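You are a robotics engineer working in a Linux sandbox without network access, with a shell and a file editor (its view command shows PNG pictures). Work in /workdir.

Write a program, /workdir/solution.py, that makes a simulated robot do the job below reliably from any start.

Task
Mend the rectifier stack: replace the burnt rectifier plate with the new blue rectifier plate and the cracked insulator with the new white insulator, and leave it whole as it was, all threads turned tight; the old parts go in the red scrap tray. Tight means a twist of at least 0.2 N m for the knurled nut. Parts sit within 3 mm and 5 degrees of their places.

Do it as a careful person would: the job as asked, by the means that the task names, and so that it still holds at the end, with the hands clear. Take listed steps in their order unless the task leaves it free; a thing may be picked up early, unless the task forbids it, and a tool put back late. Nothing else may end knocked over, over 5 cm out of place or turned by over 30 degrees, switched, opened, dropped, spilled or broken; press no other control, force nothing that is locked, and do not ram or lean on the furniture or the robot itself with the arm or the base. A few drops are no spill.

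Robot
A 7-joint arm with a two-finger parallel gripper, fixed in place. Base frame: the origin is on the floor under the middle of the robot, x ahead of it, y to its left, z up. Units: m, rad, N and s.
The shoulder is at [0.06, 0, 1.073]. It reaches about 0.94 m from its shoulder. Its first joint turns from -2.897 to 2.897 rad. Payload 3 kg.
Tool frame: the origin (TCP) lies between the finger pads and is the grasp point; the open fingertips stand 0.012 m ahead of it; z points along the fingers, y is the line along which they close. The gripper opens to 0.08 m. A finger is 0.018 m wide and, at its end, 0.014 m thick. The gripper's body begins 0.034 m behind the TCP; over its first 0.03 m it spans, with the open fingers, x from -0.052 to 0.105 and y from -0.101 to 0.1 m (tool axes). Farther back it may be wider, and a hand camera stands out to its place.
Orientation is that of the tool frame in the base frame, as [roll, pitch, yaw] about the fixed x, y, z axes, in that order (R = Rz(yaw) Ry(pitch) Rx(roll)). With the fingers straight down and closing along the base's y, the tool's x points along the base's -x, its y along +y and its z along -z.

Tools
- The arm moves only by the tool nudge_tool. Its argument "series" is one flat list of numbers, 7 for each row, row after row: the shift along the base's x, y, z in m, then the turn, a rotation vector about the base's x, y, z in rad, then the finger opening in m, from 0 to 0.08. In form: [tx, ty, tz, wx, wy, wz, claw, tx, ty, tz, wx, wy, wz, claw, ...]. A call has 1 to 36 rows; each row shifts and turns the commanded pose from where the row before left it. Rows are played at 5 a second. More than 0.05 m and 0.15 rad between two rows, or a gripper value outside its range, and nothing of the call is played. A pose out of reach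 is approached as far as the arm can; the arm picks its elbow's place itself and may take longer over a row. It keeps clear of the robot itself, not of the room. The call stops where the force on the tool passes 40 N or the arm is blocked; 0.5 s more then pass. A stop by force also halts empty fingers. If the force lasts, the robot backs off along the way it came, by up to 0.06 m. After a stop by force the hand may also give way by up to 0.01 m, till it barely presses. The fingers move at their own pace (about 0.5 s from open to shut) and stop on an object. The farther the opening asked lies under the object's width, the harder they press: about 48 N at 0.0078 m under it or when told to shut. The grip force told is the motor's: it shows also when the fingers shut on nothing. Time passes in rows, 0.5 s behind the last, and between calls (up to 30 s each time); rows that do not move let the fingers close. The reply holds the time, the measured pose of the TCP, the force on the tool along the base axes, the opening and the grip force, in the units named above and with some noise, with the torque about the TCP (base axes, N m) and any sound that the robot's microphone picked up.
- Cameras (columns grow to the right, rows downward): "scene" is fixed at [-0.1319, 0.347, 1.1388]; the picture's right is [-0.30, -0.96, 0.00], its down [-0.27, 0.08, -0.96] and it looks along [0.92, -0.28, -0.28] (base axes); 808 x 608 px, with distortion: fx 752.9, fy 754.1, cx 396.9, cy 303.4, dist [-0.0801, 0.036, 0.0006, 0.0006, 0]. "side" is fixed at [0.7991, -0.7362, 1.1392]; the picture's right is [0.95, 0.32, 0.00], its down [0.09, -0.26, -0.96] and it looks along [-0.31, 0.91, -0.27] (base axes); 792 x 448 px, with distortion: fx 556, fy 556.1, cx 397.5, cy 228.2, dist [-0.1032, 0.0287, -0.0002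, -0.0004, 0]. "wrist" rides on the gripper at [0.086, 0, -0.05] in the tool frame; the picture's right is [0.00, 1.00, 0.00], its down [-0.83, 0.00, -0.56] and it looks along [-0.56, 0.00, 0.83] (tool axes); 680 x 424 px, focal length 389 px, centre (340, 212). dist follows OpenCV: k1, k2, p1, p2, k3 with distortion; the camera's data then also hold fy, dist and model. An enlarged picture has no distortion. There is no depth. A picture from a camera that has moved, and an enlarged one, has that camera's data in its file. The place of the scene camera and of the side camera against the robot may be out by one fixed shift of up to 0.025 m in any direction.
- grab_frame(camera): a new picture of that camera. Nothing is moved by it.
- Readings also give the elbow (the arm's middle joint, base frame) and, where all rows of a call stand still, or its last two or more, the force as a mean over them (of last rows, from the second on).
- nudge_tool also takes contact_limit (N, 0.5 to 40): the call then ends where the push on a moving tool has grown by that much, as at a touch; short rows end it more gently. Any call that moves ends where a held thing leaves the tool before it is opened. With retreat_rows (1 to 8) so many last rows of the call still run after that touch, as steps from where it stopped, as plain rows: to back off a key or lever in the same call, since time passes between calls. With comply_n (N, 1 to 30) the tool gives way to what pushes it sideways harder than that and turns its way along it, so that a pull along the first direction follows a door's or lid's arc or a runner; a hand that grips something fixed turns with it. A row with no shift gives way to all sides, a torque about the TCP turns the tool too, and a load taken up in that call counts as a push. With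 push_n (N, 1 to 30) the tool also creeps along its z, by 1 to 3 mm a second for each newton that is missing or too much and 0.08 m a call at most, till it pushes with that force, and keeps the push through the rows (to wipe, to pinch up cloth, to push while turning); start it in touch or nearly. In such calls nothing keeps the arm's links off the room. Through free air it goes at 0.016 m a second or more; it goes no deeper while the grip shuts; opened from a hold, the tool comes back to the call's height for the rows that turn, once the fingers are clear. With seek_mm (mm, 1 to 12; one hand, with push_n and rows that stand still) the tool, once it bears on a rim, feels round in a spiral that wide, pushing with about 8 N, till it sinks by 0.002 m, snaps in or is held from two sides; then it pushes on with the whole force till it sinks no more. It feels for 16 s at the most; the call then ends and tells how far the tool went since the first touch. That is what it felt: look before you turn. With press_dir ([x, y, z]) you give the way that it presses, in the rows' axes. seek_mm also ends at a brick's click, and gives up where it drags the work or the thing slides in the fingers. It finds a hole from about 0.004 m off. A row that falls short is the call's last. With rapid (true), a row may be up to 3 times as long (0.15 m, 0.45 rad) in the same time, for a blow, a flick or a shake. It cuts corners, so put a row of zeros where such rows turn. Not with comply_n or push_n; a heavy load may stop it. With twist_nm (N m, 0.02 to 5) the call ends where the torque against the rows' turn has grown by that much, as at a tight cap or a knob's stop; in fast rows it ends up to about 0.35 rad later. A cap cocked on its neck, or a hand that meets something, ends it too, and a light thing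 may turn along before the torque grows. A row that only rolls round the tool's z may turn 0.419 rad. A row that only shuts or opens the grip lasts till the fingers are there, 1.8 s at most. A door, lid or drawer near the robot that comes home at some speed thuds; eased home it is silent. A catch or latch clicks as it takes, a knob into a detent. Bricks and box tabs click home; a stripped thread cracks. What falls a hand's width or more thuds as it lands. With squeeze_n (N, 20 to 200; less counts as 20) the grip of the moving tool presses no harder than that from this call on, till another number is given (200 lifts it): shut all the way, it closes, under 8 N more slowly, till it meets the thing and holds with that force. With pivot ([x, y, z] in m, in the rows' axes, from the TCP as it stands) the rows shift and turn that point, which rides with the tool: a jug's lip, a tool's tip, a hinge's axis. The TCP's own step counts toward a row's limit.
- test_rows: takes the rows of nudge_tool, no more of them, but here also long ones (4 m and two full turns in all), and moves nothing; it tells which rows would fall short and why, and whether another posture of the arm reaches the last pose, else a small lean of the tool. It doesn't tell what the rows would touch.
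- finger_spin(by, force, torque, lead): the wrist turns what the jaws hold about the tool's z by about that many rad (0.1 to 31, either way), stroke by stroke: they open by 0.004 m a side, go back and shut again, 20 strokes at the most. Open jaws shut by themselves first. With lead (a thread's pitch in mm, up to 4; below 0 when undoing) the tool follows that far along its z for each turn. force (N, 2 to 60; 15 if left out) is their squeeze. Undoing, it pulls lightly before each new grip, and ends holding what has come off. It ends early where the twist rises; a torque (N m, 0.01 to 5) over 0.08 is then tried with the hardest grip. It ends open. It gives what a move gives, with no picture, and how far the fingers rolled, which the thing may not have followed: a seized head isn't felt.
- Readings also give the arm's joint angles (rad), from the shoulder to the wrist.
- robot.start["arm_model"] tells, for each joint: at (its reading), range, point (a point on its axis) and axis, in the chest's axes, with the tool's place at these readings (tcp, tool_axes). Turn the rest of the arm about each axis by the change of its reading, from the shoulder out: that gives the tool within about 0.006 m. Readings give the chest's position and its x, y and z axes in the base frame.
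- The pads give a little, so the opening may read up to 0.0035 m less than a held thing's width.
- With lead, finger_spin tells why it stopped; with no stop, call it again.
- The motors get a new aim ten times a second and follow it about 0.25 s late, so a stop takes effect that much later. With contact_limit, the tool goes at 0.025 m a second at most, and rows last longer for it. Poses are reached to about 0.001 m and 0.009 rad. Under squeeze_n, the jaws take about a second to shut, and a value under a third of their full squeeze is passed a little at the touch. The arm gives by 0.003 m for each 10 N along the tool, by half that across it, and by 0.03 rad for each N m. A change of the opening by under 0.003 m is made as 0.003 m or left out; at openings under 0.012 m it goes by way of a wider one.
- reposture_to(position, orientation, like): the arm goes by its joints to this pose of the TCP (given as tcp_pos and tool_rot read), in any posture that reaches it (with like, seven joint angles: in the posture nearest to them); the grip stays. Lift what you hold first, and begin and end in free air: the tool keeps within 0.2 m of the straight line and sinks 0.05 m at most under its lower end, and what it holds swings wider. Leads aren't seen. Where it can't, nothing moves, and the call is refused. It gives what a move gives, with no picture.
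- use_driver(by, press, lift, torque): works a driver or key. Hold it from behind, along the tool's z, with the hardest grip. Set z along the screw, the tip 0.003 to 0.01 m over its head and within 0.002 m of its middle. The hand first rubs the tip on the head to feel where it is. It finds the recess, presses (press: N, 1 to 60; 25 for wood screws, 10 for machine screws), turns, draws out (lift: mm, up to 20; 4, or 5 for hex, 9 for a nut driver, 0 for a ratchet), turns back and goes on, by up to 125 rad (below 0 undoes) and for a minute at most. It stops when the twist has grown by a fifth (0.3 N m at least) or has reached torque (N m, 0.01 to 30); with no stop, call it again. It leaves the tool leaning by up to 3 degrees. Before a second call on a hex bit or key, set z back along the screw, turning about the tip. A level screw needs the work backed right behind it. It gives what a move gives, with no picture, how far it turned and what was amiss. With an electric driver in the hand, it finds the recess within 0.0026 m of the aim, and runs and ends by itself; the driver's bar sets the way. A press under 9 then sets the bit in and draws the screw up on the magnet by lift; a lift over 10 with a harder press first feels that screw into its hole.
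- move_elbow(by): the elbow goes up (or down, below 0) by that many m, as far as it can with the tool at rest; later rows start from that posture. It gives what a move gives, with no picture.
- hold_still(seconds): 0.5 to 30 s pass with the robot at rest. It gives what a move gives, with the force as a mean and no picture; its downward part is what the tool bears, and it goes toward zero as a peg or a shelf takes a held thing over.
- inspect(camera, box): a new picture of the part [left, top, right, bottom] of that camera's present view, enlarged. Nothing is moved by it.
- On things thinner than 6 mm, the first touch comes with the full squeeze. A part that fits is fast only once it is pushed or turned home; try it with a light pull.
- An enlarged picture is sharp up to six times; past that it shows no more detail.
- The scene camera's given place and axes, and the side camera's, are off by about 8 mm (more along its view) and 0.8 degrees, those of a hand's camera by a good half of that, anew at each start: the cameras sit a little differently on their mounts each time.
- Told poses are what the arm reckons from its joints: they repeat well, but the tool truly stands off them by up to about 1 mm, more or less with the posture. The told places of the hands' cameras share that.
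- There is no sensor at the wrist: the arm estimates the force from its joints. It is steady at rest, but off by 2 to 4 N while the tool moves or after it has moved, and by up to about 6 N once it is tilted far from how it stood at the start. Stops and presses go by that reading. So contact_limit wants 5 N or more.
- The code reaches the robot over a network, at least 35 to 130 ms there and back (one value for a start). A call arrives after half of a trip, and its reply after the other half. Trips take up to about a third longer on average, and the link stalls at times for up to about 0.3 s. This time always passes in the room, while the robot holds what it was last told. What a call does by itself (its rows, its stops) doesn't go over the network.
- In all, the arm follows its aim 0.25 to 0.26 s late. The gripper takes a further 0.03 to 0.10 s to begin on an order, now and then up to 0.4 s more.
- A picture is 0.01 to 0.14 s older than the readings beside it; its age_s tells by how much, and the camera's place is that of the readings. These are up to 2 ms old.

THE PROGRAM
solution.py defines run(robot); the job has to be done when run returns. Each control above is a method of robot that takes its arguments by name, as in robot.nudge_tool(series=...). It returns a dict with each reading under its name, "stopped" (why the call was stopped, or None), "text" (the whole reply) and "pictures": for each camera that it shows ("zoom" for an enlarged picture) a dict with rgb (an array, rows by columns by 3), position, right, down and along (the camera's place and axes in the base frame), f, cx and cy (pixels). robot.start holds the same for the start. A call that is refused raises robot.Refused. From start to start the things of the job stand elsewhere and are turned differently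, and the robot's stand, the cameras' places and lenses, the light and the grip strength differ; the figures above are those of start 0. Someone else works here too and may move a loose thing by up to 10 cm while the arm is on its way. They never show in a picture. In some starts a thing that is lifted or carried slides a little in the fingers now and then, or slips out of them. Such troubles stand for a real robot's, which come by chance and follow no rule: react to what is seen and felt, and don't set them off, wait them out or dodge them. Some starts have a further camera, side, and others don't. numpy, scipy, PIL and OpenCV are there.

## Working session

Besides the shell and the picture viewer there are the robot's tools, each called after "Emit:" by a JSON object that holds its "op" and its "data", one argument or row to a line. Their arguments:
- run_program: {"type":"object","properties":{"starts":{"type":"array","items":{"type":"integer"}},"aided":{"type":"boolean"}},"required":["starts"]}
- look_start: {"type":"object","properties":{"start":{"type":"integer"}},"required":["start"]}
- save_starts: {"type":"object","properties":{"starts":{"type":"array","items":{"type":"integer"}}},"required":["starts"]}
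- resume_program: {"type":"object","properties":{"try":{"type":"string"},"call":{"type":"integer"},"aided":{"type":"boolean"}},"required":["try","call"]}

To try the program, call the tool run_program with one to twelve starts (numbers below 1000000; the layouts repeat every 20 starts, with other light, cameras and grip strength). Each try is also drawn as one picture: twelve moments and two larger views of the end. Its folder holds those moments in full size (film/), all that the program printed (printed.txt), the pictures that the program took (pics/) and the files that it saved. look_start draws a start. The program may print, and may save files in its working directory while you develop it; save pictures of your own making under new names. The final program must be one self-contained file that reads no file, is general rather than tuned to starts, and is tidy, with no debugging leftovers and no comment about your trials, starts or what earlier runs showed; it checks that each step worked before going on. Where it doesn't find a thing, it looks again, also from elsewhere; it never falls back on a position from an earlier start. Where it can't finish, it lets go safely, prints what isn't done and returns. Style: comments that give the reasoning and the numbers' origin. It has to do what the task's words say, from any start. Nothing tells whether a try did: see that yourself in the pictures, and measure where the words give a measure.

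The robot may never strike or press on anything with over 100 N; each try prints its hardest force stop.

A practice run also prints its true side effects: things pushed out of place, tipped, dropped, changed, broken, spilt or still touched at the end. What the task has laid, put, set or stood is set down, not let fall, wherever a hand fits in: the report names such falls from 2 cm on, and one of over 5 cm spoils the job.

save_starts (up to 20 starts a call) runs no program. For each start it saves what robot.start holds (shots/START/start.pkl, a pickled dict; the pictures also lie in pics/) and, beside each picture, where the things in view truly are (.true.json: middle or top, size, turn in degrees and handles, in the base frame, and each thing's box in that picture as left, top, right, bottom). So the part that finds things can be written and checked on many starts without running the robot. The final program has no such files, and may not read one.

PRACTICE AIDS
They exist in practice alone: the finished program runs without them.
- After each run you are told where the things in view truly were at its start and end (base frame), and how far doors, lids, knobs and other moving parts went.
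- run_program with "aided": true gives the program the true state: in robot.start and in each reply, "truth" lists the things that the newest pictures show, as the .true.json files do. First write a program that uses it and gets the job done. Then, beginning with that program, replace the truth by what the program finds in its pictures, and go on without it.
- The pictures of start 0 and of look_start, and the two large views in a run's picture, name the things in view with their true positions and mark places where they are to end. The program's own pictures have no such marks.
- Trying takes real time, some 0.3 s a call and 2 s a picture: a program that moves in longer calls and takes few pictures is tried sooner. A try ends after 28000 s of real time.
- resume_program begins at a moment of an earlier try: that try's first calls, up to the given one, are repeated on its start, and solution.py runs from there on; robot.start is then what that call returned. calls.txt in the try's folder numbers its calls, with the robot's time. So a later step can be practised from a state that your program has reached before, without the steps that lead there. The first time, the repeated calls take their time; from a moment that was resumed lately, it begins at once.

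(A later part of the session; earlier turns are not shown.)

```bash
cd /workdir && ls && ls runs && wc -l src/* && cat lg.sh && ./lg.sh 009_start1 "squee" | cut -c1-220 | head -150
```

```text
S.py
build.py
e1.py
e2.py
e3.py
ed.py
explib.py
io_.py
lay.py
lg.sh
mont.py
o0
o1
pics
pr.sh
rp.py
runs
shots
solution.py
src
start0
t1.py
t10.py
t11.py
t2.py
t3.py
t4.py
t5.py
t6.py
t7.py
t8.py
t9.py
v
vis0.py
x1.py
002_start0
003_start0
004_start0
005_start0
005_start1
008_start0
008_start1
008_start11
008_start5
008_start6
008_start7
009_start1
009_start11
  148 src/a_head.py
  293 src/b_vision.py
  185 src/c_arm.py
  611 src/d_job.py
   65 src/dbg.py
 1302 total
#!/bin/bash
# lg.sh run [from-pattern] [to-pattern]
f=runs/$1/log.txt; [ -f $f ] || f=runs/$1/printed.txt
awk "/${2:-.}/,/${3:-ZZZZ}/" $f | grep -v "inspect$\|grab_frame$" | sed 's/stops so far: [0-9]*, the hardest at [0-9]* N//; s/ r([^)]*)//; s/ w-\?0.00//; s/conta=6 //; s/ t[0-9]*\/[0-9]*//; s/stopped in row/row/; s/d(0.0 0.0 0.0) //' | cut -c1-${W:-170}
>39 1r squee=40 -> (464.9 638.9 867.2) F(-1 0 0.5) T0.05 g23.4/39 
>40 1r w0.05 -> (464.9 638.9 867.2) F(-0 1 -0.2) T-0.12 g23.1/39 
  # TRUE [[knurled nut [0.4650 0.6400 0.8590] 0.0000 0]]
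>42 1r w0.05 -> (465.0 639.0 867.3) F(-0 1 -0.5) T-0.23 g23.1/39 
  # TRUE [[knurled nut [0.4650 0.6400 0.8590] 3.00 0]]
>44 1r w0.05 -> (465.0 639.0 867.3) F(-1 1 -0.7) T-0.16 g23.1/39 
  # TRUE [[knurled nut [0.4650 0.6400 0.8590] 6.00 0]]
>46 1r w0.05 -> (465.1 639.0 867.3) F(0 1 0.3) T-0.11 g23.1/39 
  # TRUE [[knurled nut [0.4650 0.6400 0.8590] 8.00 0]]
>48 1r w0.30 -> (465.3 639.2 867.3) F(4 5 -0.7) T0.03 g23.1/38 
  # TRUE [[knurled nut [0.4650 0.6400 0.8590] 26.00 0]]
>50 1r w0.30 -> (465.4 639.8 867.5) F(3 5 -0.7) T-0.10 g23.1/39 
  # TRUE [[knurled nut [0.4650 0.6400 0.8590] 43.00 0]]
>52 1r w0.30 -> (465.6 640.1 867.6) F(3 4 -1.6) T-0.01 g23.1/39 
  # TRUE [[knurled nut [0.4650 0.6400 0.8590] 60.00 0]]
>54 1r w0.30 -> (465.8 639.7 867.7) F(4 6 -0.6) T-0.09 g23.1/39 
  # TRUE [[knurled nut [0.4650 0.6390 0.8590] 77.00 0]]
>56 1r w0.30 -> (465.8 639.9 867.7) F(2 5 -0.4) T-0.02 g23.1/39 
  # TRUE [[knurled nut [0.4650 0.6390 0.8590] 94.00 0]]
>58 1r w-0.30 -> (465.8 639.6 867.7) F(2 4 -0.2) T-0.12 g23.1/39 
  # TRUE [[knurled nut [0.4650 0.6390 0.8590] 77.00 0]]
>60 1r w-0.30 -> (465.8 639.3 867.6) F(4 4 -0.9) T-0.10 g23.1/39 
  # TRUE [[knurled nut [0.4650 0.6390 0.8590] 60.00 0]]
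>62 1r w-0.08 -> (465.8 638.7 867.6) F(3 3 -0.9) T-0.22 g23.1/38 
  # TRUE [[knurled nut [0.4650 0.6390 0.8590] 56.00 0]]
>64 1r w-0.08 -> (465.7 638.6 867.6) F(5 4 -0.6) T-0.13 g23.1/39 
  # TRUE [[knurled nut [0.4650 0.6390 0.8590] 51.00 0]]
>66 1r w-0.08 -> (465.7 638.5 867.5) F(5 3 -1.2) T-0.04 g23.1/39 
  # TRUE [[knurled nut [0.4650 0.6390 0.8590] 46.00 0]]
>68 1r w-0.08 -> (465.6 638.4 867.5) F(5 4 0.2) T-0.08 g23.1/39 
  # TRUE [[knurled nut [0.4650 0.6390 0.8590] 42.00 0]]
>70 1r w-0.08 -> (465.6 638.4 867.4) F(2 1 -0.2) T-0.10 g23.1/39 
  # TRUE [[knurled nut [0.4650 0.6390 0.8590] 37.00 0]]
>72 1r w-0.08 -> (465.5 638.3 867.4) F(3 -0 -1.1) T-0.07 g23.1/39 
  # TRUE [[knurled nut [0.4650 0.6390 0.8590] 32.00 0]]
>74 1r w-0.08 -> (465.5 638.2 867.4) F(4 -0 -0.1) T-0.09 g23.1/39 
  # TRUE [[knurled nut [0.4650 0.6390 0.8590] 28.00 0]]
>76 1r w-0.08 -> (465.4 638.2 867.4) F(3 -1 0.1) T-0.11 g23.1/39 
  # TRUE [[knurled nut [0.4650 0.6390 0.8590] 23.00 0]]
>78 1r w-0.08 -> (465.2 638.4 867.4) F(3 -1 -0.1) T0.01 g23.1/39 
  # TRUE [[knurled nut [0.4650 0.6390 0.8590] 18.00 0]]
>80 1r w-0.08 -> (465.2 638.4 867.3) F(4 -1 -0.1) T0.06 g23.1/40 
  # TRUE [[knurled nut [0.4650 0.6390 0.8590] 14.00 0]]
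>82 1r w-0.08 -> (465.1 638.3 867.3) F(5 0 0.5) T0.04 g23.1/39 
  # TRUE [[knurled nut [0.4650 0.6390 0.8590] 9.00 0]]
>84 1r w-0.08 -> (465.0 638.3 867.3) F(4 -1 0.0) T0.00 g23.1/39 
  # TRUE [[knurled nut [0.4650 0.6390 0.8590] 5.00 0]]
>86 1r w-0.08 -> (464.9 638.3 867.3) F(4 2 -0.3) T0.01 g23.1/39 
  # TRUE [[knurled nut [0.4650 0.6390 0.8590] 1.0000 0]]
>88 1r w-0.08 -> (464.8 638.2 867.3) F(2 1 0.4) T0.06 g23.1/39 
  # TRUE [[knurled nut [0.4650 0.6390 0.8590] -4.00 0]]
>90 1r w0.03 -> (464.8 638.3 867.3) F(0 1 0.4) T-0.39 g23.1/39 
>91 1r -> (464.9 638.3 867.3) F(0 1 0.4) T-0.14 g35.3/0 
>92 1r squee=200 -> (464.8 638.3 867.3) F(0 1 0.7) T-0.09 g23.1/39 
>93 1r w-0.06 -> (464.8 638.3 867.3) F(1 0 0.2) T0.09 g23.1/39 
  # TRUE [[red terminal lug [0.4650 0.6260 0.8400] -91.00 0] [knurled nut [0.4650 0.6390 0.8590] -7.00 0]]
>95 1r w-0.06 -> (464.7 638.3 867.3) F(0 0 -0.9) T0.21 g23.1/39 
  # TRUE [[red terminal lug [0.4650 0.6260 0.8400] -91.00 0] [knurled nut [0.4650 0.6390 0.8590] -10.00 0]]
>97 1r w-0.06 -> (464.7 638.3 867.3) F(2 2 0.2) T0.18 g23.1/39 
  # TRUE [[red terminal lug [0.4650 0.6260 0.8400] -91.00 0] [knurled nut [0.4650 0.6390 0.8590] -13.00 0]]
>99 1r w-0.06 -> (464.7 638.4 867.3) F(1 1 -0.4) T0.26 g23.1/39 
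  # TRUE [[red terminal lug [0.4650 0.6260 0.8400] -91.00 0] [knurled nut [0.4650 0.6390 0.8590] -16.00 0]]
>101 1r -> (464.7 638.4 867.4) F(1 1 -0.4) T-0.07 g35.3/0 
>102 1r squee=40 -> (464.7 638.4 867.3) F(0 0 0.0) T-0.02 g23.1/40 
>103 4r w1.50 -> (465.6 639.4 867.5) F(5 4 -1.2) T-0.01 g23.1/39 
>104 1r -> (465.5 639.3 867.4) F(0 1 -0.8) T0.06 g35.0/0 
>105 2r w-0.80 -> (464.8 638.7 867.2) F(1 -0 0.3) T-0.05 g35.0/0 
  # TRUE [[knurled nut [0.4650 0.6390 0.8590] 69.00 0]]
>107 1r by=3.0 force=20 torqu=0.35 lead=1.0 -> (464.9 639.5 866.5) F(0 1 -0.1) T-0.09 g38.6/0 fingers rolled: 3.002 | strokes: 2
t: 92.2
tcp_pos: [0.4649, 0.6395, 0.8665]
tool_rot: [3.141, 0.004, 2.407]
force: [0.1, 1.0, -0.1]
mean force: [0.65, 1.15, 0.2]
torque: [-0.16, 0.05, -0.09]
grip_width: 0.0386
finger_force: 0.0
joint angles: [1.131, 0.909, -0.183, 1.222, 0.166, 1.026, 1.665]
elbow: [0.201, 0.2639, 1.2029]
chest position: [-0.0001, -0.0, 1.073]
chest axes: [[1.0, 0.0, 0.0], [0.0, 1.0, 0.0], [0.0, 0.0, 1.0]]
fingers rolled: 3.002
strokes: 2
  # TRUE [[red terminal lug [0.4650 0.6260 0.8400] -91.00 0] [knurled nut [0.4650 0.6390 0.8590] -7.00 0]]
The stack is mended.
```

```bash
cd /workdir && cat src/a_head.py src/c_arm.py
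```

```text
"""Mend the rectifier stack.

The stack is taken apart down to the burnt plate; the old parts go into the scrap tray and the good
ones onto bare bench. Then it is built up again with the new parts and the nut is turned tight.
Every part is looked for just before it is gripped and looked at again after it is let go, so a
part that was moved or has slipped is found and fetched anew.

Lengths are in metres and angles in radians, except in tables that are marked as millimetres.
"""
import itertools
from dataclasses import dataclass, replace
from functools import cached_property

import cv2
import numpy as np
from scipy.ndimage import map_coordinates
from scipy.optimize import least_squares, minimize
from scipy.spatial.transform import Rotation

MM = 1e-3
UP = np.array([0.0, 0.0, 1.0])


class Mishap(Exception):
    """A step went wrong in a way that another attempt may put right."""


class Unfinished(Exception):
    """The job cannot go on."""


# ------------------------------------------------------------------------------------------------
# The things of the job. Their sizes and colours are measured in enlarged pictures of them.
# ------------------------------------------------------------------------------------------------

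class Shape:
    """A round thing. Its profile runs from the bore over the top and down the rim, as pairs of
    radius and height (0 at the top) in millimetres; each inner corner shows as a circle."""

    def __init__(self, height, profile):
        self.height = height * MM
        self.profile = np.array(profile) * MM
        self.radius = self.profile[:, 0].max()
        self.circles = [r for r, z in self.profile[1:-1] if z > -MM]


def washer(radius, height, rim, bore=4.35, chamfer=0.5, painted=()):
    """A chamfered ring; under a rim lower than its height it has a narrower hub. In millimetres."""
    top = [(r, 0) for r in (bore + chamfer, *painted, radius - chamfer)]
    return Shape(height, [(bore, -rim), (bore, -chamfer), *top, (radius, -chamfer),
                          (radius, chamfer - rim), (radius - chamfer, -rim)])


NUT = Shape(15, [(3.35, -10), (3.35, 0), (11.6, 0), (12.3, -0.7), (12.3, -9.3), (11.6, -10)])
STUD_END = Shape(12, [(0, 0), (1.95, 0), (3, -1.05), (3, -12)])  # the bare thread over the sleeve
INSULATOR = washer(15, 8, rim=8)
SPACER = washer(11, 8, rim=8)  # the lug's ring has the same shape
BLUE_PLATE = washer(27, 9, rim=2, chamfer=0.3, painted=(11.2, 20))
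BURNT_PLATE = washer(27, 9, rim=2, chamfer=0.3)
PLATE_RIM = Shape(9, BURNT_PLATE.profile[2:] / MM)  # what shows of a plate with parts on top of it

# Heights over the bench.
NUT_TOP = 126.5 * MM
STUD_TOP = 124.3 * MM
PLATE_TOPS = np.array([61.3, 78.3, 95.3]) * MM  # the plates that can be the uppermost one
PITCH = 1.0 * MM  # M6

# Boxes round the stud, as seen from the unit's front: left, right, front, back, top.
UNIT_BASE = np.array([-120, 40.5, -47, 47, 18]) * MM
TRANSFORMER = np.array([-116, -56.5, -35.7, 35.7, 53.5]) * MM
COIL = np.array([-106, -66, -26, 26, 70]) * MM
PLATES = np.array([-27, 27, -38, 27, 112]) * MM  # with the lugs' tabs in front
STUD = np.array([-4, 4, -4, 4, 125]) * MM
# The lug's tab, likewise round the top of its ring.
LUG_SLEEVE = np.array([-4.4, 4.4, -36.8, -23, -2.7]) * MM
LUG_NECK = np.array([-3, 3, -23, -11, -3.4]) * MM
# The tray's floor and walls round its middle; it is long from front to back.
TRAY_FLOOR = np.array([-47, 47, -77, 77, 4]) * MM
TRAY_WALLS = np.array([[-50, -47, -80, 80, 28], [47, 50, -80, 80, 28],
                       [-50, 50, -80, -77, 28], [-50, 50, 77, 80, 28]]) * MM


@dataclass(eq=False)
class Part:
    name: str
    shape: Shape
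    seat: float  # height of its top over the bench when it sits in the stack
    hue: tuple  # log red/green and log blue/green, less those of the bench top
    stacked: bool = True  # whether it is on the stud
    top: np.ndarray = None  # middle of its top face where it lies loose and is known
    yaw: float = None  # the lug only: the direction from its tab to its ring


# ------------------------------------------------------------------------------------------------
# Geometry
# ------------------------------------------------------------------------------------------------

def unit(vectors):
    return vectors / np.linalg.norm(vectors, axis=-1, keepdims=True)


def wrap(angle):
    return (angle + np.pi) % (2 * np.pi) - np.pi


def heading(yaw):
    """The level direction(s) at that angle from the base's x."""
    return np.stack([np.cos(yaw), np.sin(yaw), np.zeros_like(yaw)], -1)


def facing(yaw):
    """Rows: right, back and up for someone who looks towards yaw."""
    return np.array([heading(yaw - np.pi / 2), heading(yaw), UP])


def at_height(point, z):
    return np.array([point[0], point[1], z])


def apart(a, b):
    """Distance as seen from above."""
    return np.linalg.norm((a - b)[..., :2], axis=-1)


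def level_grid(centre, reach, cell):
    steps = np.arange(-round(reach / cell), round(reach / cell) + 1) * cell
    x, y = np.meshgrid(steps, steps)
    return centre + np.stack([x, y, np.zeros_like(x)], -1)


def beside(box, points):
    """How far points, in the box's axes, lie outside its footprint (negative inside)."""
    x, y = points[..., 0], points[..., 1]
    return np.maximum(np.maximum(box[0] - x, x - box[1]), np.maximum(box[2] - y, y - box[3]))


def meet(origins, directions):
    """The point nearest to all of these lines of sight, and the distance of the worst one."""
    across = np.array([np.eye(3) - np.outer(d, d) for d in unit(np.array(directions))])
    point = np.linalg.lstsq(across.sum(0), np.einsum("nij,nj->i", across, origins), rcond=None)[0]
    return point, np.linalg.norm(np.einsum("nij,nj->ni", across, point - origins), axis=1).max()


def hand(yaw, lean=0.0):
    """Fingers down and the camera looking towards yaw; a positive lean lifts the camera's side."""
    return Rotation.from_euler("ZY", [yaw, np.pi + lean])


# ------------------------------------------------------------------------------------------------
# The robot
# ------------------------------------------------------------------------------------------------

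FINGERTIP = 12.5 * MM  # ahead of the TCP
PALM = 34 * MM  # behind the TCP
TOUCH = 6  # N; the force reading is off by up to 4 N while the arm moves
SWING = 2.6  # the last joint turns 2.86 either way from its middle; the rest is left for the elbow


def hand_points(opening):
    """Points on the gripper's outside in the tool's axes, from its description (in millimetres)."""
    gap = opening / MM / 2
    fingers = [(x * half, side * (gap + y * thick), z)
               for z, half, thick in ((12, 5.5, 14), (6, 9, 14), (-5, 9, 15), (-14, 10, 20), (-25, 10, 26))
               for x in (-1, 1) for y in (0, 1) for side in (-1, 1)]
    palm = [(x * half, y, z) for z, half in ((-34, 20), (-44, 32), (-70, 32), (-100, 32))
            for x in (-1, 0, 1) for y in range(-102, 103, 12)]
    wrist = itertools.product([-52], range(-50, 51, 20), range(-44, -220, -20))
    camera = itertools.product((45, 65, 85, 105), (-22, 0, 22), [-42])
    return np.array([*fingers, *palm, *wrist, *camera]) * MM


class Arm:
    """Moves by the measured pose, and notices when a held part is gone."""

    def __init__(self, robot):
        self.robot = robot
        self.reading = start = robot.start
        self.shoulder = start["chest position"] + start["arm_model"]["point"][1] @ np.array(start["chest axes"])
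        self.mid_roll = np.mean(start["arm_model"]["range"][6])
        self.claw = min(start["grip_width"], 0.08)
        self.held_width = None
        self.unloaded = np.array(start["force"])  # the force reading when last in free air

    @property
    def push(self):
        """The force that the surroundings put on the tool."""
        return self.reading["force"] - self.unloaded

    @property
    def pos(self):
        return np.array(self.reading["tcp_pos"])

    @property
    def rot(self):
        return Rotation.from_euler("xyz", self.reading["tool_rot"])

    @property
    def yaw(self):
        x, y, _ = self.rot.apply([0, 1, 0])
        return self.unwound(np.arctan2(-x, y), self.pos)

    @property
    def lean(self):
        return np.arcsin(self.rot.apply([1, 0, 0])[2])

    def bearing(self, pos):
        return np.arctan2(pos[..., 1] - self.shoulder[1], pos[..., 0] - self.shoulder[0])

    def mid_yaw(self, pos):
        """The hand's yaw there with the last joint in the middle of its range."""
        return self.bearing(pos) - self.mid_roll

    def unwound(self, yaw, pos):
        return self.mid_yaw(pos) + wrap(yaw - self.mid_yaw(pos))

    def spans(self, pos, rot):
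        """Whether the arm is long enough. By its model the sixth joint lies 0.207 m behind the TCP
        and 0.088 m beside the tool's axis, and gets 0.719 m from the shoulder; 7 mm are kept spare."""
        local = (self.shoulder - pos) @ rot.as_matrix()
        return np.hypot(apart(local, 0) - 0.088, local[..., 2] + 0.207) < 0.712

    def reaches(self, pos, yaw, lean):
        return self.spans(pos, hand(yaw, lean)) & (abs(wrap(yaw - self.mid_yaw(pos))) < SWING)

    def within_reach(self, pos, yaw, lean=0.0):
        """pos, or the nearest place towards the shoulder that the arm gets to."""
        line = np.linspace(pos, at_height(self.shoulder, pos[2]), 200)
        return line[self.spans(line, hand(yaw, lean)).argmax()]

    def play(self, steps, **options):
        """Plays rows of shift and turn; tells whether they ran to their end."""
        for first in range(0, len(steps), 36):
            series = [float(x) for step in steps[first:first + 36] for x in (*step, self.claw)]
            self.reading = self.robot.nudge_tool(series=series, **options)
            stopped = self.reading["stopped"] or ""
            if self.held_width and ("left the tool" in stopped or self.reading["grip_width"] < self.held_width - 4 * MM):
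                self.held_width = None
                raise Mishap("it slipped out of the fingers")
            if stopped:
                return False
        return True

    def shift(self, by, step=0.04, **options):
        count = int(np.linalg.norm(by) / step) + 1
        return self.play([(*(by / count), 0, 0, 0)] * count, **options)

    def go(self, pos, yaw, lean=0.0):
        """A straight move through free air, turning the way round that the last joint allows."""
        start, end = np.array([self.yaw, self.lean]), np.array([self.unwound(yaw, pos), lean])
        count = int(max(np.linalg.norm(pos - self.pos) / 0.04, np.linalg.norm(end - start) / 0.12,
                        (hand(*start) * self.rot.inv()).magnitude() / 0.02)) + 1
        rots = [hand(*attitude) for attitude in np.linspace(start, end, count + 1)]
        askew = (self.rot.inv() * rots[0]).as_rotvec() / count
        steps = [(*((pos - self.pos) / count), *((b * a.inv()).as_rotvec() + a.apply(askew)))
                 for a, b in zip(rots, rots[1:])]
        if not self.play(steps) or np.linalg.norm(pos - self.pos) > 0.01:
            raise Mishap("the arm did not get where it was sent")
        self.unloaded = np.array(self.reading["force"])

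    def roll(self, angle, rise=0.0, step=0.4, **options):
        """Turns the upright hand about its own axis, anticlockwise as seen from above."""
        count = int(np.ceil(abs(angle) / step))
        return self.play([(0, 0, rise / count, 0, 0, angle / count)] * count, **options)

    def steer(self, over):
        """A sideways step back above that point, since friction leaves the arm up to a millimetre
        off its aim. Where the stud pushes sideways, the step is the arm's give under that push."""
        if apart(self.push, 0) > 3.5:
            return at_height(0.15 * MM * self.push, 0)
        return at_height(0.7 * (over - self.pos), 0)

    def centre(self, over, tolerance):
        for _ in range(3):
            if apart(over, self.pos) > tolerance:
                self.shift(self.steer(over))

    def feel_to(self, z, over=None, step=1.5 * MM, stage=1.0):
        """Goes up or down to height z; tells whether it got there without meeting anything.

        With over, it steers back above that point after each stage of the way. The force reading is
        noisy in motion, so a touch is two stops at one height, or a push that lasts at rest."""
        way = np.sign(z - self.pos[2])
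        stopped_at = np.inf
        for _ in range(25):
            left = way * (z - self.pos[2])
            if left < 0.8 * MM:
                return True
            aside = np.zeros(3) if over is None else self.steer(over)
            ran = self.shift(aside + way * min(left, stage) * UP, step, contact_limit=TOUCH)
            if -way * self.push[2] > 4.5:
                self.shift(0.3 * MM * self.push[2] * UP)  # takes the arm's give back
                break
            if not ran:
                if abs(self.pos[2] - stopped_at) < 0.6 * MM:
                    break
                stopped_at, step = self.pos[2], min(step, 1.5 * MM)
        return False

    def open(self, width):
        self.claw, self.held_width = min(width, 0.08), None
        self.play([np.zeros(6)])

    def grip(self, width, squeeze=40):
        """Asks for an opening just over the stud's 8 mm, so that fingers which have lost their part
        do not shut on the stud. The pads give, so the reading may be 3.5 mm under the width."""
        self.claw = 9 * MM
        self.play([np.zeros(6)], squeeze_n=squeeze)
        if not width - 4 * MM < self.reading["grip_width"] < width + 1.5 * MM:
            raise Mishap("the fingers did not close on it properly")
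        self.held_width = self.reading["grip_width"]


class HandCamera:
    def __init__(self, robot, arm):
        self.robot, self.arm = robot, arm
        self.mount = np.zeros(6)
        self.first = robot.start["pictures"]["wrist"], arm.pos, arm.rot

    def look(self):
        return View(self.robot.grab_frame(camera="wrist")["pictures"]["wrist"], self.mount)

    def zoom(self, point, radius):
        """An enlarged picture of what lies within radius of the point."""
        picture, pos, rot = self.first
        whole = View(picture, self.mount)
        point = pos + (rot * self.arm.rot.inv()).apply(point - self.arm.pos)  # as seen from the first pose
        share = 2 * radius * whole.focal[1] / abs((point - whole.place) @ whole.axes[:, 2]) / whole.size[1]
        half = whole.size / 2 * np.clip(share, 1 / 6, 1)
        middle = np.clip(whole.project(point), half, whole.size - half)
        box = [round(x) for x in (*(middle - half), *(middle + half))]
        return View(self.robot.inspect(camera="wrist", box=box)["pictures"]["zoom"], self.mount)
```

```bash
cd /workdir && cat src/d_job.py | head -420
```

```text
# ------------------------------------------------------------------------------------------------
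# What is where
# ------------------------------------------------------------------------------------------------

class Bench:
    """Looks at the bench and keeps what it has seen."""

    def __init__(self, robot, arm, camera):
        self.robot, self.arm, self.camera = robot, arm, camera
        teal, brass = (-1.0, 0.67), (0.07, -1.0)
        self.nut = Part("knurled nut", NUT, NUT_TOP, brass)
        self.cracked = Part("cracked insulator", INSULATOR, 111.3 * MM, (-0.04, 0.14))
        self.lug = Part("red terminal lug", SPACER, 103.3 * MM, brass)
        self.plate = Part("upper blue plate", BLUE_PLATE, PLATE_TOPS[2], teal)
        self.spacer = Part("copper spacer", SPACER, 86.3 * MM, (0.45, -0.5))
        self.burnt = Part("burnt plate", BURNT_PLATE, PLATE_TOPS[1], (-0.1, 0.4))
        self.new_plate = Part("new blue plate", BLUE_PLATE, self.burnt.seat, teal, stacked=False)
        self.white = Part("white insulator", INSULATOR, self.cracked.seat, (-0.22, 0.42), stacked=False)
        self.parts = [self.nut, self.cracked, self.lug, self.plate, self.spacer, self.burnt,
                      self.new_plate, self.white]
        self.stud = None  # where the stud's axis meets the bench top
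        self.yaw = None  # the direction from the unit's front to its back
        self.lug_turn = None  # the lug's yaw against the unit's, as it was found
        self.leaflet = None  # a point on it and its normal
        self.tray = None  # its middle and yaw
        self.wood = None  # the bench top's hue
        self.overview = None  # the newest picture of the whole place

    @property
    def clear(self):
        """The TCP's height at which the longest held part, the nut, passes 1 cm over the stud."""
        return self.stud[2] + STUD_TOP + 0.027

    def travel(self, pos, yaw, lean=0.0):
        """Goes to a pose at or above the clear height, rising straight up first."""
        if self.arm.pos[2] < self.clear - 3 * MM:
            self.arm.shift(UP * (self.clear - self.arm.pos[2]))
        self.arm.go(self.arm.within_reach(pos, yaw, lean), yaw, lean)

    def look_down_on(self, point, yaw):
        """A picture centred on point from shoulder height, which is above all on the bench. The
        camera is 0.086 m behind and 0.05 m above the TCP and looks 0.68 m ahead for each m down."""
        height = self.arm.shoulder[2]
        pos = at_height(point + heading(yaw) * (0.086 - 0.68 * (height + 0.05 - point[2])), height)
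        if self.stud is None:
            self.arm.go(self.arm.within_reach(pos, yaw), yaw)
        else:
            self.travel(pos, yaw)
        return self.camera.look()

    # ---- The first survey

    def glimpses(self):
        """Wide pictures that may show the stack: the fixed cameras', then a sweep of the hand's."""
        for name in self.robot.start["pictures"]:
            if name != "wrist":
                yield View(self.robot.grab_frame(camera=name)["pictures"][name])
        for bearing in (0.0, 0.8, -0.8):
            self.arm.go(self.arm.shoulder + 0.45 * heading(bearing), bearing)
            yield self.camera.look()

    def survey(self):
        for glimpse in self.glimpses():
            try:
                views = self.measure_stack(glimpse)
                break
            except Mishap as mishap:
                print(f"Looking for the stack again: {mishap}.")
        else:
            raise Unfinished("the rectifier stack was not found")
        # The bench top is what most of the ground round the unit shows.
        ground = level_grid(self.stud - 0.08 * heading(self.yaw), 0.13, 5 * MM)
        self.wood = np.median(np.vstack([v.sample(v.tints, ground)[v.shows(ground)] for v in views[:2]]), 0)[:2]
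        dbg("wood", self.wood)  #DBG
        self.locate_tray()
        for part in (self.new_plate, self.white):
            self.search(part)

    def measure_stack(self, glimpse):
        """Closes in on the stack from a wide picture, calibrates the hand camera on the way and
        measures the unit. Returns the hand's wide views."""
        guess, likeness = spot_stack(glimpse)
        dbg("glimpse", guess, likeness)  #DBG
        if likeness < 0.4:
            raise Mishap("nothing in the picture looks like it")
        line = glimpse.place, guess
        views, pixels = [], []
        for turn in (-0.2, 0.8):
            view = self.look_down_on(guess, self.arm.bearing(guess) + turn)
            guess, likeness = spot_stack(view, line)
            dbg("spot", guess, likeness)  #DBG
            if likeness < 0.4:
                raise Mishap("the hand camera does not show it")
            views.append(view)
            pixels.append(view.project(guess))

        def nut_by_sketch():
            plate, miss = meet([v.place for v in views[:2]], [v.rays(p) for v, p in zip(views, pixels)])
            dbg("sketch", plate, miss)  #DBG
            if miss > 0.015:
                raise Mishap("two pictures show it in different places")
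            return plate + UP * (NUT_TOP - PLATE_TOPS[-1])

        # Turning the hand shows the mount's sideways error, leaning it the error along the fingers.
        top, close_ups = nut_by_sketch(), []
        for turn, lean in ((2.0, 0.3), (1.2, 0.0), (0.4, -0.35), (-0.5, 0.0)):
            yaw = self.arm.bearing(top) + turn
            pos = top + 0.085 * UP + 0.13 * lean * heading(yaw)
            self.arm.go(self.arm.within_reach(pos, yaw, lean), yaw, lean)
            views.append(self.camera.look())
            close_ups.append(self.camera.zoom(top - 0.015 * UP, 0.05))
        self.camera.mount, features = calibrate([view.picture for view in views])
        views, close_ups = ([View(v.picture, self.camera.mount) for v in some] for some in (views, close_ups))

        top = nut_by_sketch()
        for reach in (0.012, 0.004):
            fits = [fit_level(view, NUT, top, reach) for view in close_ups]
            top, miss = meet([v.place for v in close_ups], [p - v.place for v, (p, _) in zip(close_ups, fits)])
            dbg("nut", top, miss * 1e3, [f[1] for f in fits])  #DBG
        if miss > 1.5 * MM or np.median([match for _, match in fits]) < SEEN:
            raise Mishap("the nut does not show clearly")
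        self.stud = top - NUT_TOP * UP
        self.yaw, match = fit_yaw(views, (UNIT_BASE, TRANSFORMER), self.stud)
        dbg("unit yaw", np.degrees(self.yaw), match)  #DBG
        self.lug.yaw, match = fit_yaw(close_ups, (LUG_SLEEVE, LUG_NECK), self.stud + self.lug.seat * UP)
        dbg("lug yaw", np.degrees(self.lug.yaw), match)  #DBG
        self.lug_turn = wrap(self.lug.yaw - self.yaw)
        # The leaflet's drawings give most of the features that lie above the bench.
        self.leaflet = find_slope(features[(features[:, 2] > self.stud[2] + 0.01) & (apart(features, top) < 0.35)])
        dbg("leaflet", self.leaflet and (facing(self.yaw) @ self.leaflet[1], (self.stud - self.leaflet[0]) @ self.leaflet[1]))  #DBG
        return views

    # ---- Finding things again

    def vantages(self):
        """Pictures of the place round the unit: from its front, then from further and further aside."""
        for right, back, turn in ((0, -0.05, 0), (-0.15, -0.03, 0.3), (0.15, -0.03, -0.3), (-0.1, -0.2, 0),
                                  (0.15, -0.2, 0), (-0.05, 0.03, -1.2), (0.05, 0.03, 1.2)):
            view = self.look_down_on(self.stud + [right, back, 0] @ facing(self.yaw), self.yaw + turn)
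            if not (right or turn):
                self.overview = view
            yield view

    def locate_tray(self):
        for view in self.vantages():
            tray = find_tray(view, self.stud, self.wood)
            if tray:
                self.tray = tray
                dbg("tray at", self.tray[0], np.degrees(self.tray[1]))  #DBG
                return
        raise Unfinished("the red scrap tray was not found")

    def visit_stack(self):
        """Measures the stud's place anew, since the unit stands loose, and returns the close-up.
        From 2 cm beyond the stud and 4.5 cm above it, the camera sees it past any held part."""
        for wide in (False, True, True):
            if wide:
                view = self.look_down_on(self.stud, self.yaw)
                plate, _ = max((fit_level(view, PLATE_RIM, self.stud + z * UP, 0.12) for z in PLATE_TOPS),
                               key=lambda found: found[1])
            else:
                plate = self.stud
            tip = at_height(plate, self.stud[2] + STUD_TOP)
            self.travel(tip + 0.02 * heading(self.yaw) + 0.045 * UP, self.yaw)
            view = self.camera.zoom(tip - 0.018 * UP, 0.042)
            axis, match = max((fit_level(view, PLATE_RIM, at_height(tip, self.stud[2] + z), 0.03)
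                               for z in PLATE_TOPS), key=lambda found: found[1])
            dbg("stack plate", (axis - self.stud) * 1e3, match)  #DBG
            # Stray arcs match a bare rim by up to 0.4, the whole rim by over 0.5.
            if match > 0.45 and apart(axis, tip) < 8 * MM:
                tip, match = fit_level(view, STUD_END, at_height(axis, tip[2]))
                dbg("stack tip", (tip - self.stud) * 1e3, match)  #DBG
                self.stud = at_height(tip if match > SEEN and apart(tip, axis) < MM and not self.nut.stacked else axis, self.stud[2])
                return view
        raise Unfinished("the stack is no longer to be seen")

    def on_stud(self, part, view):
        """The part's top if the close-up shows it on the stud, at its seat or higher, else None.
        The camera looks at a slant, so with the axis known the picture gives the height."""
        aside = np.arange(-0.6, 0.7, 0.3)[:, None] * MM * facing(self.yaw)[0]
        heights = np.arange(part.seat - 2 * MM, STUD_TOP + part.shape.height + MM, 0.25 * MM)
        top, _ = max((best_outline(view, part.shape, self.stud + z * UP + aside) for z in heights),
                     key=lambda found: found[1])
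        top, match = fit_level(view, part.shape, top)
        dbg("on stud", part.name, (top - self.stud - part.seat * UP) * 1e3, match, self.hue(view, part.shape, top))  #DBG
        part.stacked = match > SEEN
        if part.stacked and part is self.lug:
            part.yaw, match = fit_yaw([view], (LUG_SLEEVE, LUG_NECK), top)
            dbg("lug yaw", np.degrees(part.yaw), match)  #DBG
        return top if part.stacked else None

    def hue(self, view, shape, top):
        """The colour of a part's top, 3 mm inside its rim, against that of the bench."""
        ring = top + (shape.radius - 3 * MM) * heading(np.linspace(0, 2 * np.pi, 48))
        return np.median(view.sample(view.tints, ring[None])[0], 0)[:2] - self.wood

    def confirm(self, part, guess):
        """Whether a close-up from where the hand is shows the part lying near guess; notes its place."""
        view = self.camera.zoom(guess, 0.045)
        guess = view.slide_to(guess, self.ground(guess) + part.shape.height)
        top, match = fit_level(view, part.shape, guess, 0.02)
        dbg("confirm", part.name, top, (top - guess) * 1e3, match, self.hue(view, part.shape, top))  #DBG
        if match < SEEN or not self.may_be(part, view, top):
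            return False
        part.top = top
        if part is self.lug:
            part.yaw, match = fit_yaw([view], (LUG_SLEEVE, LUG_NECK), top)
            dbg("lug yaw", np.degrees(part.yaw), match)  #DBG
        return True

    def may_be(self, part, view, top):
        """Whether a ring there has the part's colour and is neither another part nor a drawing."""
        taken = any(apart(other.top, top) < 0.012 for other in self.loose(but=part))
        drawn = self.leaflet and (top - self.leaflet[0]) @ self.leaflet[1] < 0
        return not (taken or drawn) and np.linalg.norm(self.hue(view, part.shape, top) - part.hue) < 0.55

    def search(self, part):
        part.top = None
        for view in self.vantages():
            rings = find_rings(view, part.shape, self.stud + part.shape.height * UP, 0.35)
            for guess in [ring for ring in rings[:40] if self.may_be(part, view, ring)][:3]:
                if self.confirm(part, guess):
                    return
        raise Unfinished(f"the {part.name} was not found")

    # ---- Room for the hand

    def loose(self, but=None):
        return [part for part in self.parts if part.top is not None and part is not but]

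    def ground(self, point):
        """The height of what a part at that place lies on."""
        supports = [(self.stud, self.yaw, box) for box in (UNIT_BASE, TRANSFORMER, COIL)] + [(*self.tray, TRAY_FLOOR)]
        return self.stud[2] + max([box[4] for origin, yaw, box in supports
                                   if beside(box, facing(yaw) @ (point - origin)) < 0], default=0.0)

    def obstacles(self, part):
        """What the hand must keep off while it handles the part: origin, yaw and boxes of each."""
        yield self.stud, self.yaw, [UNIT_BASE, TRANSFORMER, COIL] + ([] if part.stacked else [PLATES, STUD])
        yield *self.tray, TRAY_WALLS
        for other in self.loose(but=part):
            r = other.shape.radius
            if other is self.lug:
                yield other.top, other.yaw, [(-r, r, LUG_SLEEVE[2], r, 0)]
            else:
                yield other.top, self.tray[1], [(-r, r, -r / 2, r / 2, 0), (-r / 2, r / 2, -r, r, 0),
                                                (-0.8 * r, 0.8 * r, -0.8 * r, 0.8 * r, 0)]

    def room(self, points, part):
        """The least distance from each set of points to the things on the bench. Heights are known
        about four times as well as places, so a gap above a thing counts fourfold."""
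        gaps = np.full(points.shape[:-1], np.inf)
        if self.leaflet:
            gaps = (points - self.leaflet[0]) @ self.leaflet[1]
        for origin, yaw, boxes in self.obstacles(part):
            local = (points - origin) @ facing(yaw).T
            for box in boxes:
                gaps = np.minimum(gaps, np.maximum(beside(box, local), 4 * (local[..., 2] - box[4])))
        return gaps.min(-1)

    def bare(self, view, spots, radius):
        """For each spot, whether the picture shows nothing but bench top within radius of it."""
        disc = level_grid(np.zeros(3), radius, 4 * MM)
        points = spots[:, None] + disc[apart(disc, 0) <= radius]
        wooden = np.linalg.norm(view.sample(view.tints, points)[..., :2] - self.wood, axis=-1) < 0.25
        return (wooden & view.shows(points)).mean(1) > 0.98


# ------------------------------------------------------------------------------------------------
# The job
# ------------------------------------------------------------------------------------------------

# The burnt plate's disc lies 47 mm under the stud's end, more than the fingers are long. Leaning by
# 35 degrees takes the palm past the stud.
DEEP_LEAN = 0.61
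STROKE = 4.8  # rad that the nut is turned in one grip


def grip_offset(shape, yaw, lean):
    """From the top of a part to the TCP that grips it. The fingers' middle line passes through the
    part's axis 2 mm under its top, and their lowest corner stays 1 mm above its foot."""
    depth = min(shape.height - MM, 12 * MM) - 2 * MM
    beyond = (depth - 5.5 * MM * abs(np.sin(lean))) / np.cos(lean)  # a fingertip is 11 mm wide
    return hand(yaw, lean).apply(UP) * (beyond - FINGERTIP) - 2 * MM * UP


class Job:
    def __init__(self, robot):
        self.arm = Arm(robot)
        self.camera = HandCamera(robot, self.arm)
        self.bench = bench = Bench(robot, self.arm, self.camera)
        self.lean = 0.0  # of the hand, when the part in it is level
        self.held = None  # the top of that part in the tool's axes
        self.moves = [(bench.nut, self.park), (bench.cracked, self.scrap), (bench.lug, self.park),
                      (bench.plate, self.park), (bench.spacer, self.park), (bench.burnt, self.scrap)]
        self.moves += [(part, self.stack) for part in (bench.new_plate, bench.spacer, bench.plate, bench.lug,
                                                       bench.white, bench.nut)]

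    def mend(self):
        if self.bench.stud is None:  #DBG
            self.bench.survey()  #DEDENT
        while self.moves:
            checkpoint(self)  #DBG
            self.move(*self.moves[0])
            self.moves.pop(0)

    def move(self, part, put):
        for _ in range(8):
            try:
                self.pick(part, put)
                put(part)
                return
            except Mishap as mishap:
                print(f"Trying the {part.name} again: {mishap}.")
                self.free_hand(part)
        raise Unfinished(f"the {part.name} could not be put in its place")

    def free_hand(self, part):
        """After a mishap: a part that is still held is set down, and the hand rises."""
        if self.arm.held_width and not part.stacked:
            try:
                self.park(part)
            except Mishap as mishap:
                print(f"While setting the {part.name} down: {mishap}.")
        self.let_go(part)

    def let_go(self, part):
        self.arm.open(max(2 * part.shape.radius, self.arm.reading["grip_width"]) + 6 * MM)
        if self.arm.pos[2] < self.bench.clear:
            self.arm.feel_to(self.bench.clear, step=5 * MM) if part.stacked else self.arm.shift(UP * (self.bench.clear - self.arm.pos[2]), 0.02)

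    # ---- Taking a part

    def find(self, part):
        """The part's top: where it was last seen, else on the stud, else anywhere round the unit."""
        bench = self.bench
        if part.top is not None:
            bench.travel(at_height(part.top, bench.clear), self.grip_yaw(part, part.top, 0.0))
            if bench.confirm(part, part.top):
                return part.top
        else:
            top = bench.on_stud(part, bench.visit_stack())
            if part.stacked:
                return top
        bench.search(part)
        return part.top

    def grip_yaw(self, part, top, lean):
        """The yaw with the most room for the hand (12 mm are plenty), and near the usual one. The
        fingers stay clear of the lug's tab while it points within 0.55 rad of the camera."""
        usual, span = (part.yaw, 0.55) if part is self.bench.lug else (self.bench.yaw, np.pi)
        points = hand_points(2 * part.shape.radius + 12 * MM)
        options = []
        for turn in np.linspace(-span, span, 73):
            yaw = usual + turn
            pos = top + grip_offset(part.shape, yaw, lean)
            if self.arm.reaches(pos, yaw, lean):
                room = self.bench.room(pos + hand(yaw, lean).apply(points), part)
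                options.append((min(room, 12 * MM) - MM * abs(turn), yaw))
        if not options:
            raise Unfinished(f"the {part.name} is out of reach")
        dbg("grip yaw", part.name, max(options)[0] * 1e3, wrap(max(options)[1] - usual))  #DBG
        return max(options)[1]

    def pick(self, part, put):
        arm, bench = self.arm, self.bench
        self.lean = 0.0
        if put == self.scrap:
            bench.locate_tray()
            self.lean = self.scrap_lean(part)
        top = self.find(part)
        if part.stacked and top[2] + grip_offset(part.shape, 0, 0)[2] + PALM < bench.stud[2] + STUD_TOP - 2 * MM:
            self.lean = DEEP_LEAN
        yaw = self.grip_yaw(part, top, self.lean)
        offset = grip_offset(part.shape, yaw, self.lean)
        arm.claw = 2 * part.shape.radius + 12 * MM
        bench.travel(at_height(top + offset, bench.clear + (0.01 if part.stacked else 0)), yaw, self.lean)
        if not part.stacked:
            # A last look from close by, in case it was moved while the arm was on its way.
            arm.go(top + offset + 0.045 * UP, yaw, self.lean)
            if not bench.confirm(part, top) or apart(part.top, top) > 4 * MM:
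                raise Mishap("it is no longer where it was")
            top = part.top
            arm.go(top + offset + 0.015 * UP, yaw, self.lean)
        pos = top + offset
        arm.feel_to(pos[2] + 4 * MM, over=pos, step=4 * MM)
        arm.feel_to(pos[2], over=pos)
        if arm.pos[2] > pos[2] + 2.5 * MM:
            raise Mishap("something is in the fingers' way")
        arm.centre(pos, 0.6 * MM)
        if part is bench.nut and part.stacked:
            self.unscrew(pos)
            gripped = pos
        else:
            arm.grip(2 * part.shape.radius)
            gripped = arm.pos
        self.held = arm.rot.inv().apply(top - gripped)
        part.top = None
        if part.stacked and not arm.feel_to(bench.clear, step=5 * MM):
            raise Mishap("it jams on the stud")
        part.stacked = False

    def check_hold(self, part):
        """Measures how the part lies in the fingers. Its height is known best from the grip; only
        where the picture disagrees with that has it slid, and height and tilt are fitted too."""
        arm = self.arm
        guess = arm.pos + arm.rot.apply(self.held)
        view = self.camera.zoom(guess, 0.024)
        top, match = fit_level(view, part.shape, guess, 3 * MM)
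        free_top, tilt, free_match = fit_held(view, part.shape, guess, arm.rot.apply([0, 1, 0]))
        dbg("in hand", part.name, facing(arm.yaw) @ (top - guess) * 1e3, match, facing(arm.yaw) @ (free_top - guess) * 1e3, "tilt", np.degrees(tilt), free_match)  #DBG
        if abs((top - guess) @ heading(arm.yaw)) > 1.2 * MM or match < max(SEEN, free_match - 0.12):
            if free_match < SEEN or np.linalg.norm(free_top - guess) > 4 * MM or abs(tilt) > 0.1:
                raise Mishap("it has shifted in the fingers")
            top, self.lean = free_top, arm.lean - tilt
        self.held = arm.rot.inv().apply(top - arm.pos)
        if part is self.bench.lug:
            part.yaw, match = fit_yaw([view], (LUG_SLEEVE, LUG_NECK), top)
            dbg("lug yaw in hand", np.degrees(wrap(part.yaw - arm.yaw)), match)  #DBG
```

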